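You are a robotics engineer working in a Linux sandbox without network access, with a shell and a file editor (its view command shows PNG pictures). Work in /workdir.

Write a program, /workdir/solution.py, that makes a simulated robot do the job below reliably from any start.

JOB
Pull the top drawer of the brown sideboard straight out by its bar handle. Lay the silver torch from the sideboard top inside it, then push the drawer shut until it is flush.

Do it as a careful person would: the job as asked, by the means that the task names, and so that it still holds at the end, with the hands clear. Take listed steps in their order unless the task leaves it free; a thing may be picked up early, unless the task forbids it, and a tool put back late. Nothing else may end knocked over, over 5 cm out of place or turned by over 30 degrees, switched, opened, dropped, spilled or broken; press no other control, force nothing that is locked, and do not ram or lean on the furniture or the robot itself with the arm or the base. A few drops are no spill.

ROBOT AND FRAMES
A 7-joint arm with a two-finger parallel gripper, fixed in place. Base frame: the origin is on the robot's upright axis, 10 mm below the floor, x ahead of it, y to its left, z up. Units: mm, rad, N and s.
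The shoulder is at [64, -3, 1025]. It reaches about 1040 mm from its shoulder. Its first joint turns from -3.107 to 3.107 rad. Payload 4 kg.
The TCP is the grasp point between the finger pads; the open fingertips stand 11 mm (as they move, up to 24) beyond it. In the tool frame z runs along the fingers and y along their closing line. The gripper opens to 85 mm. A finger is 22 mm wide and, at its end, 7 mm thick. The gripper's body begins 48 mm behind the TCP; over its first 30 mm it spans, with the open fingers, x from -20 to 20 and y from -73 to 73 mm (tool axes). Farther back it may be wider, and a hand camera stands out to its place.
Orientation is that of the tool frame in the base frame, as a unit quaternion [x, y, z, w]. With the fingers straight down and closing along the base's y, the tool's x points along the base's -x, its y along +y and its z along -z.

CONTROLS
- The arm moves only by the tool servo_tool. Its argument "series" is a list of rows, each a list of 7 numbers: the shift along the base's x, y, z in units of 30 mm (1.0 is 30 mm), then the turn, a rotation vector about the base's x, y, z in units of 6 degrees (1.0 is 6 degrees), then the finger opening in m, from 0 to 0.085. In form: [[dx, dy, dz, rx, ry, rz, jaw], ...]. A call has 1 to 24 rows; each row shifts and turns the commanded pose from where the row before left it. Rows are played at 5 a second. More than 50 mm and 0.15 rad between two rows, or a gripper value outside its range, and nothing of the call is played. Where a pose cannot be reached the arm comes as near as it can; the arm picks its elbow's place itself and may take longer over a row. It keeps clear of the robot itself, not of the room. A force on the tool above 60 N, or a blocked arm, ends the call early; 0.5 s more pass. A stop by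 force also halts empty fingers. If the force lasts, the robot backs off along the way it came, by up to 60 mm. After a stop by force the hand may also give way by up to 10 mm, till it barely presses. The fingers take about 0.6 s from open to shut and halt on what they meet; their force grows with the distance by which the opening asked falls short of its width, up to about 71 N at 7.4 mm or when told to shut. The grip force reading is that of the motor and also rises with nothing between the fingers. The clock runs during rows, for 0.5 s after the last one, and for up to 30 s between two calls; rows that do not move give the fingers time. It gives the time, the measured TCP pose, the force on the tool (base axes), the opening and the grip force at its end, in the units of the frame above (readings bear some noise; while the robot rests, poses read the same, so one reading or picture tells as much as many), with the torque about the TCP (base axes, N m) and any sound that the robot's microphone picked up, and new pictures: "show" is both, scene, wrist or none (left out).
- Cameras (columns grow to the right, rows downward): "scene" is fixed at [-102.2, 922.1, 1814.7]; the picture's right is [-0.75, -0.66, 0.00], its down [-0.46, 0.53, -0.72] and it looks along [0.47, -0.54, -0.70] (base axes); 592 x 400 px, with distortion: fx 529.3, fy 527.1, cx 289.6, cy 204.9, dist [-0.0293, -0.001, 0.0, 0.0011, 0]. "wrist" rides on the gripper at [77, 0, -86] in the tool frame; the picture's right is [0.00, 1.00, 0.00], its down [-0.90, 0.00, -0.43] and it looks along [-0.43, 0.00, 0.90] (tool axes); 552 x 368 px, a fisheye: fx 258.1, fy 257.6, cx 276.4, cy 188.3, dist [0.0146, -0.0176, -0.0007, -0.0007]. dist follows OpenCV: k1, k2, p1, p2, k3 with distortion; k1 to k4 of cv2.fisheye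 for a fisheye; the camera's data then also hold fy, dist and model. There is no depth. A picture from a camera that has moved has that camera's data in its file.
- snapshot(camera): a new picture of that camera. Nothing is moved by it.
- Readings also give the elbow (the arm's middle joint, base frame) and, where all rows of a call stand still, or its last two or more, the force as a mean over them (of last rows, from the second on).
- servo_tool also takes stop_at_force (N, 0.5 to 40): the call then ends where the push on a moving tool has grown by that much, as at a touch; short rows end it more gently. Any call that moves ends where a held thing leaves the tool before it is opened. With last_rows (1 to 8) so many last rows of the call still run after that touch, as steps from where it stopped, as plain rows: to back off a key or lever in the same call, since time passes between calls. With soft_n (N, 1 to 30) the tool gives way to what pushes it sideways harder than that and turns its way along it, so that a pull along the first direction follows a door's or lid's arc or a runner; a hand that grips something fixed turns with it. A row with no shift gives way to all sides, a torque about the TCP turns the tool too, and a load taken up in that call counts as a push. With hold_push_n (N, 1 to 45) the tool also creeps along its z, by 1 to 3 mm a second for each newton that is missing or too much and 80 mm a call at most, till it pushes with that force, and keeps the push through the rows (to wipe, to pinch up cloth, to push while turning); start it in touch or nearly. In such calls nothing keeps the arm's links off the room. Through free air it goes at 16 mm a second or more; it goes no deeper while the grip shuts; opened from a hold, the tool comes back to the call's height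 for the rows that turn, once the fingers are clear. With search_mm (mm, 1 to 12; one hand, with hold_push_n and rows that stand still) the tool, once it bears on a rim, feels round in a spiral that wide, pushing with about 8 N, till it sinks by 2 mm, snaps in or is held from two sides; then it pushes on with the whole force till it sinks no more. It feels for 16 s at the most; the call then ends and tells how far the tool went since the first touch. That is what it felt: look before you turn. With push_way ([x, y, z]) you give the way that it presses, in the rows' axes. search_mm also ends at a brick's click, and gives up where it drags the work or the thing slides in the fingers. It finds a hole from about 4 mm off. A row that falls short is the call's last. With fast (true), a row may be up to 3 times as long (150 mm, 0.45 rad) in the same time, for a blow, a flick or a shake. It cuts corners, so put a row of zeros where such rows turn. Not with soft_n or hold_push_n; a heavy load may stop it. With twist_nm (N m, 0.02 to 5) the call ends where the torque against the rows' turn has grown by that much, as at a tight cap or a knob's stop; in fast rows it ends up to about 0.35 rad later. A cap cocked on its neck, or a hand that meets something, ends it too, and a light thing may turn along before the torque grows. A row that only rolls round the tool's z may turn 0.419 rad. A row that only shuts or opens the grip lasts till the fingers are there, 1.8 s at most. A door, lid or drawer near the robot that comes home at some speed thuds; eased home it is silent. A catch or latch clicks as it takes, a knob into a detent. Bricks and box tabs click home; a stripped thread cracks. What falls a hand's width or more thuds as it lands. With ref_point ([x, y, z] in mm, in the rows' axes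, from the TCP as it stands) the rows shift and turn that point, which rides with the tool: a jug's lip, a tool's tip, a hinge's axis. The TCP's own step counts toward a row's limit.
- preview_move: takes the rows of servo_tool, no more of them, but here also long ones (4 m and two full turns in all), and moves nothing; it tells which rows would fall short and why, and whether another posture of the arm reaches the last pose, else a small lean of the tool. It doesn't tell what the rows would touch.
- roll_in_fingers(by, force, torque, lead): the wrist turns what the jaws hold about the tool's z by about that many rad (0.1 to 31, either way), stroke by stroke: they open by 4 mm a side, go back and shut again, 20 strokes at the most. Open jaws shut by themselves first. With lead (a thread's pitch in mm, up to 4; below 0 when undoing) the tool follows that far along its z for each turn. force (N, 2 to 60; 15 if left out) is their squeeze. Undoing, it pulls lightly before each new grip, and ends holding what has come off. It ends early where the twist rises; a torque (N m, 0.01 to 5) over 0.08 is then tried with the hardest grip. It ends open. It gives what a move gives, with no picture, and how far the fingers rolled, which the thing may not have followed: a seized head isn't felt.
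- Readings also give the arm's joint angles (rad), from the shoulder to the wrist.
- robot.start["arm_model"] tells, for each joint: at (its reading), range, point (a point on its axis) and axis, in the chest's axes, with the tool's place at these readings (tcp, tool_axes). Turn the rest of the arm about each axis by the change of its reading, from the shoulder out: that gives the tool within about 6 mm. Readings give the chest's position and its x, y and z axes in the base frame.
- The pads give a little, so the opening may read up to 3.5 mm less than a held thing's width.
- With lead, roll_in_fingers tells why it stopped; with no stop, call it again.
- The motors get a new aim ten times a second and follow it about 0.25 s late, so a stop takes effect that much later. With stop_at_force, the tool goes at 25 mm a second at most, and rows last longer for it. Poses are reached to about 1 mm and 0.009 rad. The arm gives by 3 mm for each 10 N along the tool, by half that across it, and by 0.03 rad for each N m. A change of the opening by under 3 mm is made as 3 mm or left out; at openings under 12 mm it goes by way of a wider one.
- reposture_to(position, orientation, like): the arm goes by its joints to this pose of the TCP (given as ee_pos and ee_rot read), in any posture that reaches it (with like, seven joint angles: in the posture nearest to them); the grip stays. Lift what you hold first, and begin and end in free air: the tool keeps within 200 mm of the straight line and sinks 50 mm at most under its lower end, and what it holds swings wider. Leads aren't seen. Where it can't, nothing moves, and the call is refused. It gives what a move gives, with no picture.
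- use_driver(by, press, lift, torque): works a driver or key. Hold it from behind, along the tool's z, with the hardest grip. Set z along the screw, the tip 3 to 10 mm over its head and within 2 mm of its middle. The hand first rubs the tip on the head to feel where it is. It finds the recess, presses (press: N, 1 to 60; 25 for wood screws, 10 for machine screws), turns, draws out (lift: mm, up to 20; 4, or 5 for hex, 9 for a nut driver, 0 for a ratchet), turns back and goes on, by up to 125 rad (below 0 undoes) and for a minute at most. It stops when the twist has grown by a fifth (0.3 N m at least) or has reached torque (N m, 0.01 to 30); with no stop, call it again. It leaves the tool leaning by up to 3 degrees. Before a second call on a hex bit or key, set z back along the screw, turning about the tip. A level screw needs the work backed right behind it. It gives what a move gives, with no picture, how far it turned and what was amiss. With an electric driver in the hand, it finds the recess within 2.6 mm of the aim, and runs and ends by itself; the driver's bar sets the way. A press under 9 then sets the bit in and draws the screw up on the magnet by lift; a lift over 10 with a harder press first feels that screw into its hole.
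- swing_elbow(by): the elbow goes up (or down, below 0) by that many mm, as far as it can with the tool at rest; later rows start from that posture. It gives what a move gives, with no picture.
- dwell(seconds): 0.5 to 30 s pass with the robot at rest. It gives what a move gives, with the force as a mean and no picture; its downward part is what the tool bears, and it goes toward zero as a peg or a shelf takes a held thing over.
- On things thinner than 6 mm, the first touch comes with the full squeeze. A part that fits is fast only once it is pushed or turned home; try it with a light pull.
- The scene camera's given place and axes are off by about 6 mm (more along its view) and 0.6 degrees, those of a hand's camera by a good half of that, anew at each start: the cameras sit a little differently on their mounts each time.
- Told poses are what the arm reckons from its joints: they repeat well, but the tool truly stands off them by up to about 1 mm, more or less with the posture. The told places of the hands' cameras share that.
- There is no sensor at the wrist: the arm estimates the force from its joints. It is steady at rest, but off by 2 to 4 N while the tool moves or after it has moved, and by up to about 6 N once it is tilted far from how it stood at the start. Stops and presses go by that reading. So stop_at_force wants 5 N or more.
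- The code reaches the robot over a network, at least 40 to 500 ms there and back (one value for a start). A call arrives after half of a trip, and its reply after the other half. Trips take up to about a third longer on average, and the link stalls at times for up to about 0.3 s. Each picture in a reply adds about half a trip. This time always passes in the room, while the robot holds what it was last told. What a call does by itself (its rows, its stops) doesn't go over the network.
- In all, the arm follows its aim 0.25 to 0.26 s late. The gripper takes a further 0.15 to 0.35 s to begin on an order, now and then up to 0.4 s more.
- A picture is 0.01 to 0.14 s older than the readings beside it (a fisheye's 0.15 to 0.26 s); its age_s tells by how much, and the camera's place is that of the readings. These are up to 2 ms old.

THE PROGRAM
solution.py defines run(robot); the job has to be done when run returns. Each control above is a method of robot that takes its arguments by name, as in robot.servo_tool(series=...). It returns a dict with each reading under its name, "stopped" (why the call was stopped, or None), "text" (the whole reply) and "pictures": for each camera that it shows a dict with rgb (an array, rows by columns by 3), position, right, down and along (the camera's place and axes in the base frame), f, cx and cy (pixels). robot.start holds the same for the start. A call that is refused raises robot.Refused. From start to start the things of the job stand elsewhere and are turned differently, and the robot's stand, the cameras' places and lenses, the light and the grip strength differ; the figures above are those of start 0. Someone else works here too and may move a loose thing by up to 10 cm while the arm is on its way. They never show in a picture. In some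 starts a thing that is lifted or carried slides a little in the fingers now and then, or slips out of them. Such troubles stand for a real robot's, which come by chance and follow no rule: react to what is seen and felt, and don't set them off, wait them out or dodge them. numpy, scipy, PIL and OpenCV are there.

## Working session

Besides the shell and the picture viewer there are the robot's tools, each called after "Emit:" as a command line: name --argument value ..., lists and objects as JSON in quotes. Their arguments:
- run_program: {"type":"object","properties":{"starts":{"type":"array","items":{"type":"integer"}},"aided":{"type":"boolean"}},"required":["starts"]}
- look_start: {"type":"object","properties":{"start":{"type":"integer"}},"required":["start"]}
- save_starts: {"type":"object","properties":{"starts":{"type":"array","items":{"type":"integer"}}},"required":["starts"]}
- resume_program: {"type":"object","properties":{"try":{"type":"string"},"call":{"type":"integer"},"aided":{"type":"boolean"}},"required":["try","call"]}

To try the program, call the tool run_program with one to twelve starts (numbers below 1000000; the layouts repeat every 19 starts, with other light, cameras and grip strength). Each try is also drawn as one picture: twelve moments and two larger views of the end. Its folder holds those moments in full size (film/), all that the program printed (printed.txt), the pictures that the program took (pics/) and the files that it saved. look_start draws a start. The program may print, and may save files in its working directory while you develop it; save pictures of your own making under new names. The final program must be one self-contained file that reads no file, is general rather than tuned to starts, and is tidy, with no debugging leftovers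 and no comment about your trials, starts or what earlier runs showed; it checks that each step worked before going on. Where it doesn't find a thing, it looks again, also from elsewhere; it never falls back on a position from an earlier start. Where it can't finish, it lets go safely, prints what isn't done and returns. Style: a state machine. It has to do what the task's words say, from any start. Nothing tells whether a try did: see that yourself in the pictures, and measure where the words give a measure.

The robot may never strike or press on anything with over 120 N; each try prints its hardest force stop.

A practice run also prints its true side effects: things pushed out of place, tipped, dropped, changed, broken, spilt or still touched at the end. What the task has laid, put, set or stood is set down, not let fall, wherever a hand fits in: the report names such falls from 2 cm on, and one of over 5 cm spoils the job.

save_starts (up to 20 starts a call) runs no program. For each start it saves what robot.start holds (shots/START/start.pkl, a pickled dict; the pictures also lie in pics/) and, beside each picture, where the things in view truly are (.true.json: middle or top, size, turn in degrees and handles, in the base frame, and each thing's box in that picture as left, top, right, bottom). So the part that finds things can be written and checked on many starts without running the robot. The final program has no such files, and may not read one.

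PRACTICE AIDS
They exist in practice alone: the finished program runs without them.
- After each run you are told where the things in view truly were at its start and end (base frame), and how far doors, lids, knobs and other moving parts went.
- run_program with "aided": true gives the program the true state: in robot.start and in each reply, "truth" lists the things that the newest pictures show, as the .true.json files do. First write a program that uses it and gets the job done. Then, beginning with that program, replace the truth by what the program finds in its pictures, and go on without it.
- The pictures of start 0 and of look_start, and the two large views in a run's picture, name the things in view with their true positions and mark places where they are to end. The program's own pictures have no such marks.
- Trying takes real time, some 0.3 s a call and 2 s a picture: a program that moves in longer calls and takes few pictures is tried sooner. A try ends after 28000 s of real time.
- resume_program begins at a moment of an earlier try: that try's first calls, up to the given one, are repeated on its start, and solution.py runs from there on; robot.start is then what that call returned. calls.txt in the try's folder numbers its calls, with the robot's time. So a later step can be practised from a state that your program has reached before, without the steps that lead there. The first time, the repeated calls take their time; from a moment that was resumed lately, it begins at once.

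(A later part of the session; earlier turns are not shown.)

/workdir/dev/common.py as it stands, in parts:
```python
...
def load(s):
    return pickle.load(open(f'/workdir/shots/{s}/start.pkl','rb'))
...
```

Emit:
run_program --starts '[3021,3022,3023,3024,3025,3026,3027,3028,3029]'

```text
start 3021: the program ran to its end; ended at 148 s after 73 calls; force stops 0; side effects: none; picture: runs/031_start3021/film.png
truly, at the start (base frame, mm): top sideboard drawer middle [790.0, 440.0, 640.0], slid to 0.0 (shut 0.0, open 308.0); torch middle [841.0, 97.0, 832.0], turned -7.0 degrees; usb stick middle [712.0, 131.0, 814.0], turned -22.0 degrees; pen middle [718.0, 11.0, 815.0], turned -62.0 degrees; paper cup middle [805.0, 208.0, 866.0], turned -92.0 degrees; tumbler middle [758.0, 321.0, 856.0], turned -92.0 degrees
truly, at the end (base frame, mm): top sideboard drawer middle [790.0, 440.0, 640.0], slid to 0.0 (shut 0.0, open 308.0); tumbler middle [758.0, 321.0, 856.0], turned -92.0 degrees; water bottle middle [813.0, 460.0, 916.0], turned -92.0 degrees; usb stick middle [712.0, 131.0, 814.0], turned -22.0 degrees; lid middle [813.0, 460.0, 1020.0], turned -92.0 degrees
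truly, parts that move: top sideboard drawer slides from 0 (shut) to 308 (open) mm: 0 at the start, 0 to 294.6 on the way, 0 at the end; middle sideboard drawer slides from 0 (shut) to 308 (open) mm: 0 at the start, 0 to 0 on the way, 0 at the end; right sideboard door turns from 0 (shut) to 108 (open) degrees: 0 at the start, 0 to 0 on the way, 0 at the end; left sideboard door turns from 0 (shut) to 108 (open) degrees: 0 at the start, 0 to 0 on the way, 0 at the end
Done: the torch is laid in the top drawer, which is shut.

start 3022: the program ran to its end; ended at 223 s after 102 calls; force stops 0; side effects: none; picture: runs/031_start3022/film.png
truly, at the start (base frame, mm): top sideboard drawer middle [725.0, 574.0, 623.0], slid to 0.0 (shut 0.0, open 308.0); torch middle [861.0, 156.0, 814.0], turned -94.0 degrees; usb stick middle [734.0, 212.0, 796.0], turned -14.0 degrees; pen middle [757.0, 94.0, 797.0], turned -54.0 degrees
truly, at the end (base frame, mm): top sideboard drawer middle [725.0, 574.0, 623.0], slid to 0.0 (shut 0.0, open 308.0); tumbler middle [711.0, 451.0, 838.0], turned -84.0 degrees; water bottle middle [745.0, 596.0, 898.0], turned -84.0 degrees; lid middle [745.0, 596.0, 1002.0], turned -84.0 degrees
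truly, parts that move: top sideboard drawer slides from 0 (shut) to 308 (open) mm: 0 at the start, 0 to 296.9 on the way, 0 at the end; middle sideboard drawer slides from 0 (shut) to 308 (open) mm: 0 at the start, 0 to 0 on the way, 0 at the end; left sideboard door turns from 0 (shut) to 108 (open) degrees: 0 at the start, 0 to 0 on the way, 0 at the end
The torch slipped out of the fingers over the drawer.
The torch slipped out of the fingers over the drawer.
Done: the torch is laid in the top drawer, which is shut.

start 3023: the program ran to its end; ended at 134 s after 73 calls; force stops 0; side effects: none; picture: runs/031_start3023/film.png
truly, at the start (base frame, mm): top sideboard drawer middle [784.0, 393.0, 623.0], slid to 0.0 (shut 0.0, open 308.0); torch middle [803.0, 35.0, 815.0], turned -12.0 degrees; tumbler middle [742.0, 277.0, 838.0], turned -97.0 degrees; usb stick middle [678.0, 81.0, 797.0], turned -27.0 degrees; lid middle [808.0, 410.0, 1002.0], turned -97.0 degrees; paper cup middle [777.0, 149.0, 849.0], turned -97.0 degrees
truly, at the end (base frame, mm): top sideboard drawer middle [784.0, 393.0, 623.0], slid to 0.0 (shut 0.0, open 308.0); tumbler middle [742.0, 277.0, 838.0], turned -97.0 degrees; water bottle middle [808.0, 410.0, 899.0], turned -97.0 degrees; usb stick middle [678.0, 81.0, 797.0], turned -27.0 degrees; lid middle [808.0, 410.0, 1002.0], turned -97.0 degrees
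truly, parts that move: top sideboard drawer slides from 0 (shut) to 308 (open) mm: 0 at the start, 0 to 297.5 on the way, 0 at the end; middle sideboard drawer slides from 0 (shut) to 308 (open) mm: 0 at the start, 0 to 0 on the way, 0 at the end; right sideboard door turns from 0 (shut) to 108 (open) degrees: 0 at the start, 0 to 0 on the way, 0 at the end; left sideboard door turns from 0 (shut) to 108 (open) degrees: 0 at the start, 0 to 0 on the way, 0 at the end
Done: the torch is laid in the top drawer, which is shut.

start 3024: the program ran to its end; ended at 163 s after 85 calls; force stops 0; side effects: none; picture: runs/031_start3024/film.png
truly, at the start (base frame, mm): top sideboard drawer middle [749.0, 499.0, 639.0], slid to 0.0 (shut 0.0, open 308.0); torch middle [792.0, -11.0, 831.0], turned 102.0 degrees
truly, at the end (base frame, mm): top sideboard drawer middle [749.0, 499.0, 639.0], slid to 0.0 (shut 0.0, open 308.0); tumbler middle [723.0, 379.0, 854.0], turned -89.0 degrees; water bottle middle [770.0, 519.0, 915.0], turned -89.0 degrees; usb stick middle [685.0, 195.0, 817.0], turned -19.0 degrees; lid middle [770.0, 519.0, 1018.0], turned -89.0 degrees
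truly, parts that move: top sideboard drawer slides from 0 (shut) to 308 (open) mm: 0 at the start, 0 to 296.6 on the way, 0 at the end; middle sideboard drawer slides from 0 (shut) to 308 (open) mm: 0 at the start, 0 to 0 on the way, 0 at the end; left sideboard door turns from 0 (shut) to 108 (open) degrees: 0 at the start, 0 to 0 on the way, 0 at the end
Done: the torch is laid in the top drawer, which is shut.

start 3025: the program ran to its end; ended at 145 s after 77 calls; force stops 0; side effects: none; picture: runs/031_start3025/film.png
truly, at the start (base frame, mm): top sideboard drawer middle [801.0, 427.0, 632.0], slid to 0.0 (shut 0.0, open 308.0); torch middle [772.0, -7.0, 824.0], turned -81.0 degrees
truly, at the end (base frame, mm): top sideboard drawer middle [801.0, 427.0, 632.0], slid to -0.0 (shut 0.0, open 308.0); tumbler middle [763.0, 309.0, 847.0], turned -94.0 degrees; water bottle middle [824.0, 445.0, 908.0], turned -94.0 degrees; usb stick middle [657.0, 77.0, 806.0], turned -24.0 degrees; lid middle [824.0, 445.0, 1011.0], turned -94.0 degrees; paper cup middle [753.0, 149.0, 858.0], turned -94.0 degrees
truly, parts that move: top sideboard drawer slides from 0 (shut) to 308 (open) mm: 0 at the start, 0 to 291.7 on the way, -0 at the end; middle sideboard drawer slides from 0 (shut) to 308 (open) mm: 0 at the start, 0 to 0 on the way, 0 at the end; right sideboard door turns from 0 (shut) to 108 (open) degrees: 0 at the start, 0 to 0 on the way, 0 at the end; left sideboard door turns from 0 (shut) to 108 (open) degrees: 0 at the start, 0 to 0 on the way, 0 at the end
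Done: the torch is laid in the top drawer, which is shut.

start 3026: the program ran to its end; ended at 138 s after 73 calls; force stops 0; side effects: none; picture: runs/031_start3026/film.png
truly, at the start (base frame, mm): top sideboard drawer middle [771.0, 472.0, 621.0], slid to 0.0 (shut 0.0, open 308.0); torch middle [848.0, 1.0, 813.0], turned 83.0 degrees
truly, at the end (base frame, mm): top sideboard drawer middle [771.0, 472.0, 621.0], slid to 0.0 (shut 0.0, open 308.0); tumbler middle [748.0, 351.0, 836.0], turned -88.0 degrees; water bottle middle [792.0, 493.0, 897.0], turned -88.0 degrees; usb stick middle [717.0, 143.0, 795.0], turned -18.0 degrees; lid middle [792.0, 493.0, 1000.0], turned -88.0 degrees
truly, parts that move: top sideboard drawer slides from 0 (shut) to 308 (open) mm: 0 at the start, 0 to 296 on the way, 0 at the end; middle sideboard drawer slides from 0 (shut) to 308 (open) mm: 0 at the start, 0 to 0 on the way, 0 at the end; left sideboard door turns from 0 (shut) to 108 (open) degrees: 0 at the start, 0 to 0 on the way, 0 at the end
Done: the torch is laid in the top drawer, which is shut.

start 3027: the program ran to its end; ended at 131 s after 74 calls; force stops 0; side effects: none; picture: runs/031_start3027/film.png
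truly, at the start (base frame, mm): top sideboard drawer middle [716.0, 492.0, 622.0], slid to 0.0 (shut 0.0, open 308.0); torch middle [797.0, 62.0, 814.0], turned -2.0 degrees
truly, at the end (base frame, mm): top sideboard drawer middle [716.0, 492.0, 622.0], slid to -0.0 (shut 0.0, open 308.0); tumbler middle [693.0, 371.0, 838.0], turned -87.0 degrees; water bottle middle [737.0, 513.0, 898.0], turned -87.0 degrees; lid middle [737.0, 513.0, 1002.0], turned -87.0 degrees
truly, parts that move: top sideboard drawer slides from 0 (shut) to 308 (open) mm: 0 at the start, 0 to 295.4 on the way, -0 at the end; middle sideboard drawer slides from 0 (shut) to 308 (open) mm: 0 at the start, 0 to 0 on the way, 0 at the end; right sideboard door turns from 0 (shut) to 108 (open) degrees: 0 at the start, 0 to 0 on the way, 0 at the end; left sideboard door turns from 0 (shut) to 108 (open) degrees: 0 at the start, 0 to 0 on the way, 0 at the end
Done: the torch is laid in the top drawer, which is shut.

start 3028: the program ran to its end; ended at 164 s after 75 calls; force stops 0; side effects: none; picture: runs/031_start3028/film.png
truly, at the start (base frame, mm): top sideboard drawer middle [641.0, 601.0, 638.0], slid to 0.0 (shut 0.0, open 308.0); torch middle [574.0, 132.0, 830.0], turned 94.0 degrees; usb stick middle [640.0, 239.0, 812.0], turned -14.0 degrees; pen middle [663.0, 121.0, 812.0], turned -54.0 degrees; paper cup middle [721.0, 328.0, 864.0], turned -84.0 degrees
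truly, at the end (base frame, mm): top sideboard drawer middle [640.0, 601.0, 638.0], slid to 0.0 (shut 0.0, open 308.0); tumbler middle [625.0, 479.0, 853.0], turned -84.0 degrees; water bottle middle [660.0, 623.0, 914.0], turned -84.0 degrees; lid middle [660.0, 623.0, 1017.0], turned -84.0 degrees
truly, parts that move: top sideboard drawer slides from 0 (shut) to 308 (open) mm: 0 at the start, 0 to 294.6 on the way, 0 at the end; middle sideboard drawer slides from 0 (shut) to 308 (open) mm: 0 at the start, 0 to 0 on the way, 0 at the end; right sideboard door turns from 0 (shut) to 108 (open) degrees: 0 at the start, 0 to 0 on the way, 0 at the end; left sideboard door turns from 0 (shut) to 108 (open) degrees: 0 at the start, 0 to 0 on the way, 0 at the end
Done: the torch is laid in the top drawer, which is shut.

start 3029: the program ran to its end; ended at 207 s after 109 calls; force stops 0; side effects: none; picture: runs/031_start3029/film.png
truly, at the start (base frame, mm): top sideboard drawer middle [772.0, 404.0, 623.0], slid to 0.0 (shut 0.0, open 308.0); torch middle [805.0, -43.0, 815.0], turned -9.0 degrees
truly, at the end (base frame, mm): top sideboard drawer middle [772.0, 404.0, 623.0], slid to 0.1 (shut 0.0, open 308.0); tumbler middle [736.0, 286.0, 838.0], turned -94.0 degrees; water bottle middle [795.0, 422.0, 899.0], turned -94.0 degrees; lid middle [795.0, 422.0, 1002.0], turned -94.0 degrees
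truly, parts that move: top sideboard drawer slides from 0 (shut) to 308 (open) mm: 0 at the start, 0 to 295.8 on the way, 0.1 at the end; middle sideboard drawer slides from 0 (shut) to 308 (open) mm: 0 at the start, 0 to 0 on the way, 0 at the end; right sideboard door turns from 0 (shut) to 108 (open) degrees: 0 at the start, 0 to 0 on the way, 0 at the end; left sideboard door turns from 0 (shut) to 108 (open) degrees: 0 at the start, 0 to 0 on the way, 0 at the end
The torch slipped out of the fingers over the top.
The torch slipped out of the fingers over the top.
Done: the torch is laid in the top drawer, which is shut.
```

```bash
cd /workdir/dev && cat > t17.py <<'EOF'
import glob,json,numpy as np,cv2
tiles=[]
for d in sorted(glob.glob('/workdir/runs/030*')+glob.glob('/workdir/runs/031*')):
    down=[f for f in sorted(glob.glob(d+'/pics/*wrist.png')) if json.load(open(f[:-4]+'.json'))['along'][2]<-0.95]
    im=np.ascontiguousarray(cv2.imread(down[-2])[50:280,170:420]);im=cv2.convertScaleAbs(im,alpha=1.5)
    cv2.putText(im,d[-4:],(3,18),0,0.6,(0,255,255),2);tiles.append(im)
tiles+= [0*tiles[0]]*(20-len(tiles))
cv2.imwrite('/workdir/pics/laid.png',np.vstack([np.hstack(tiles[k:k+5]) for k in range(0,20,5)]))
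EOF
python3 t17.py; cmp program.py ../solution.py && echo "solution unchanged"
```

```text
solution unchanged
```

View /workdir/pics/laid.png

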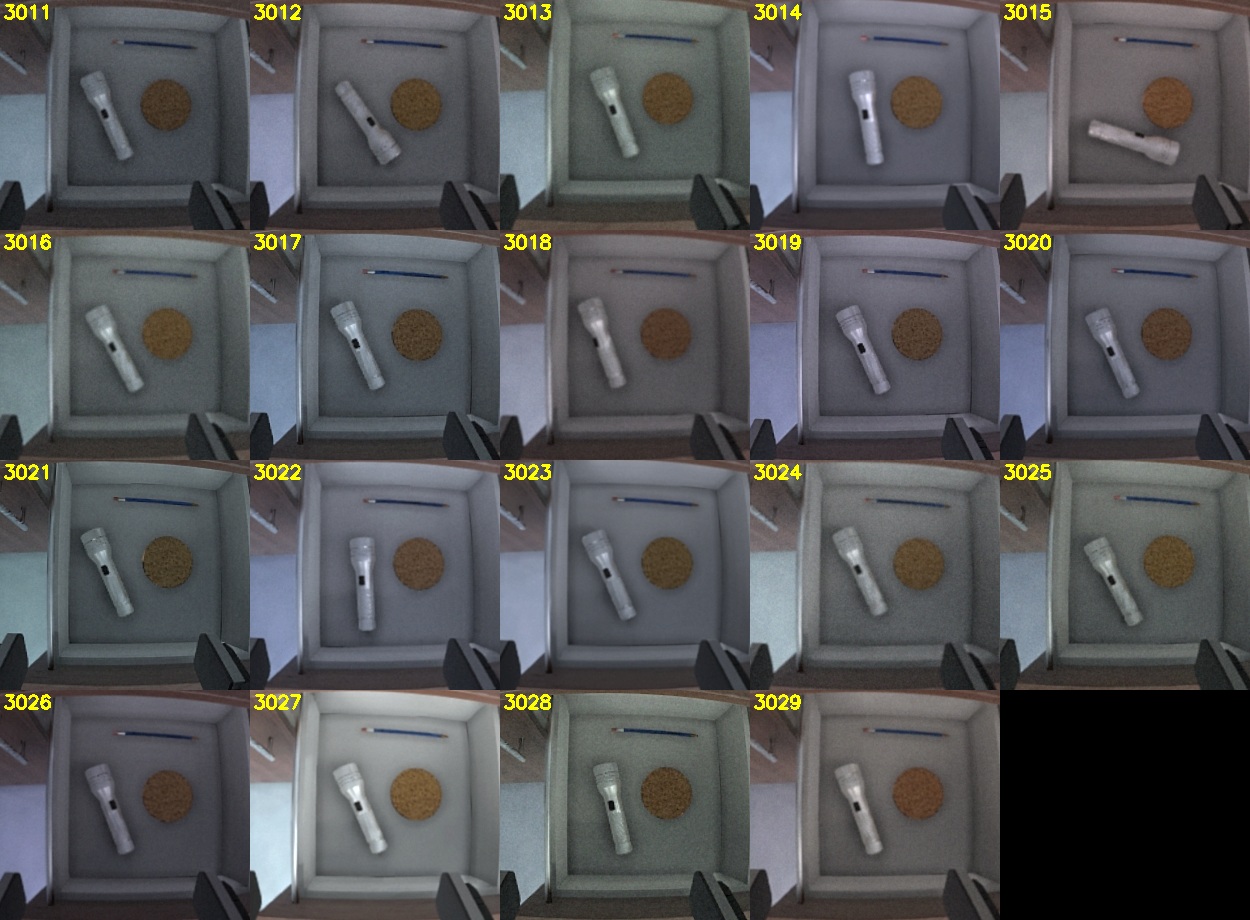

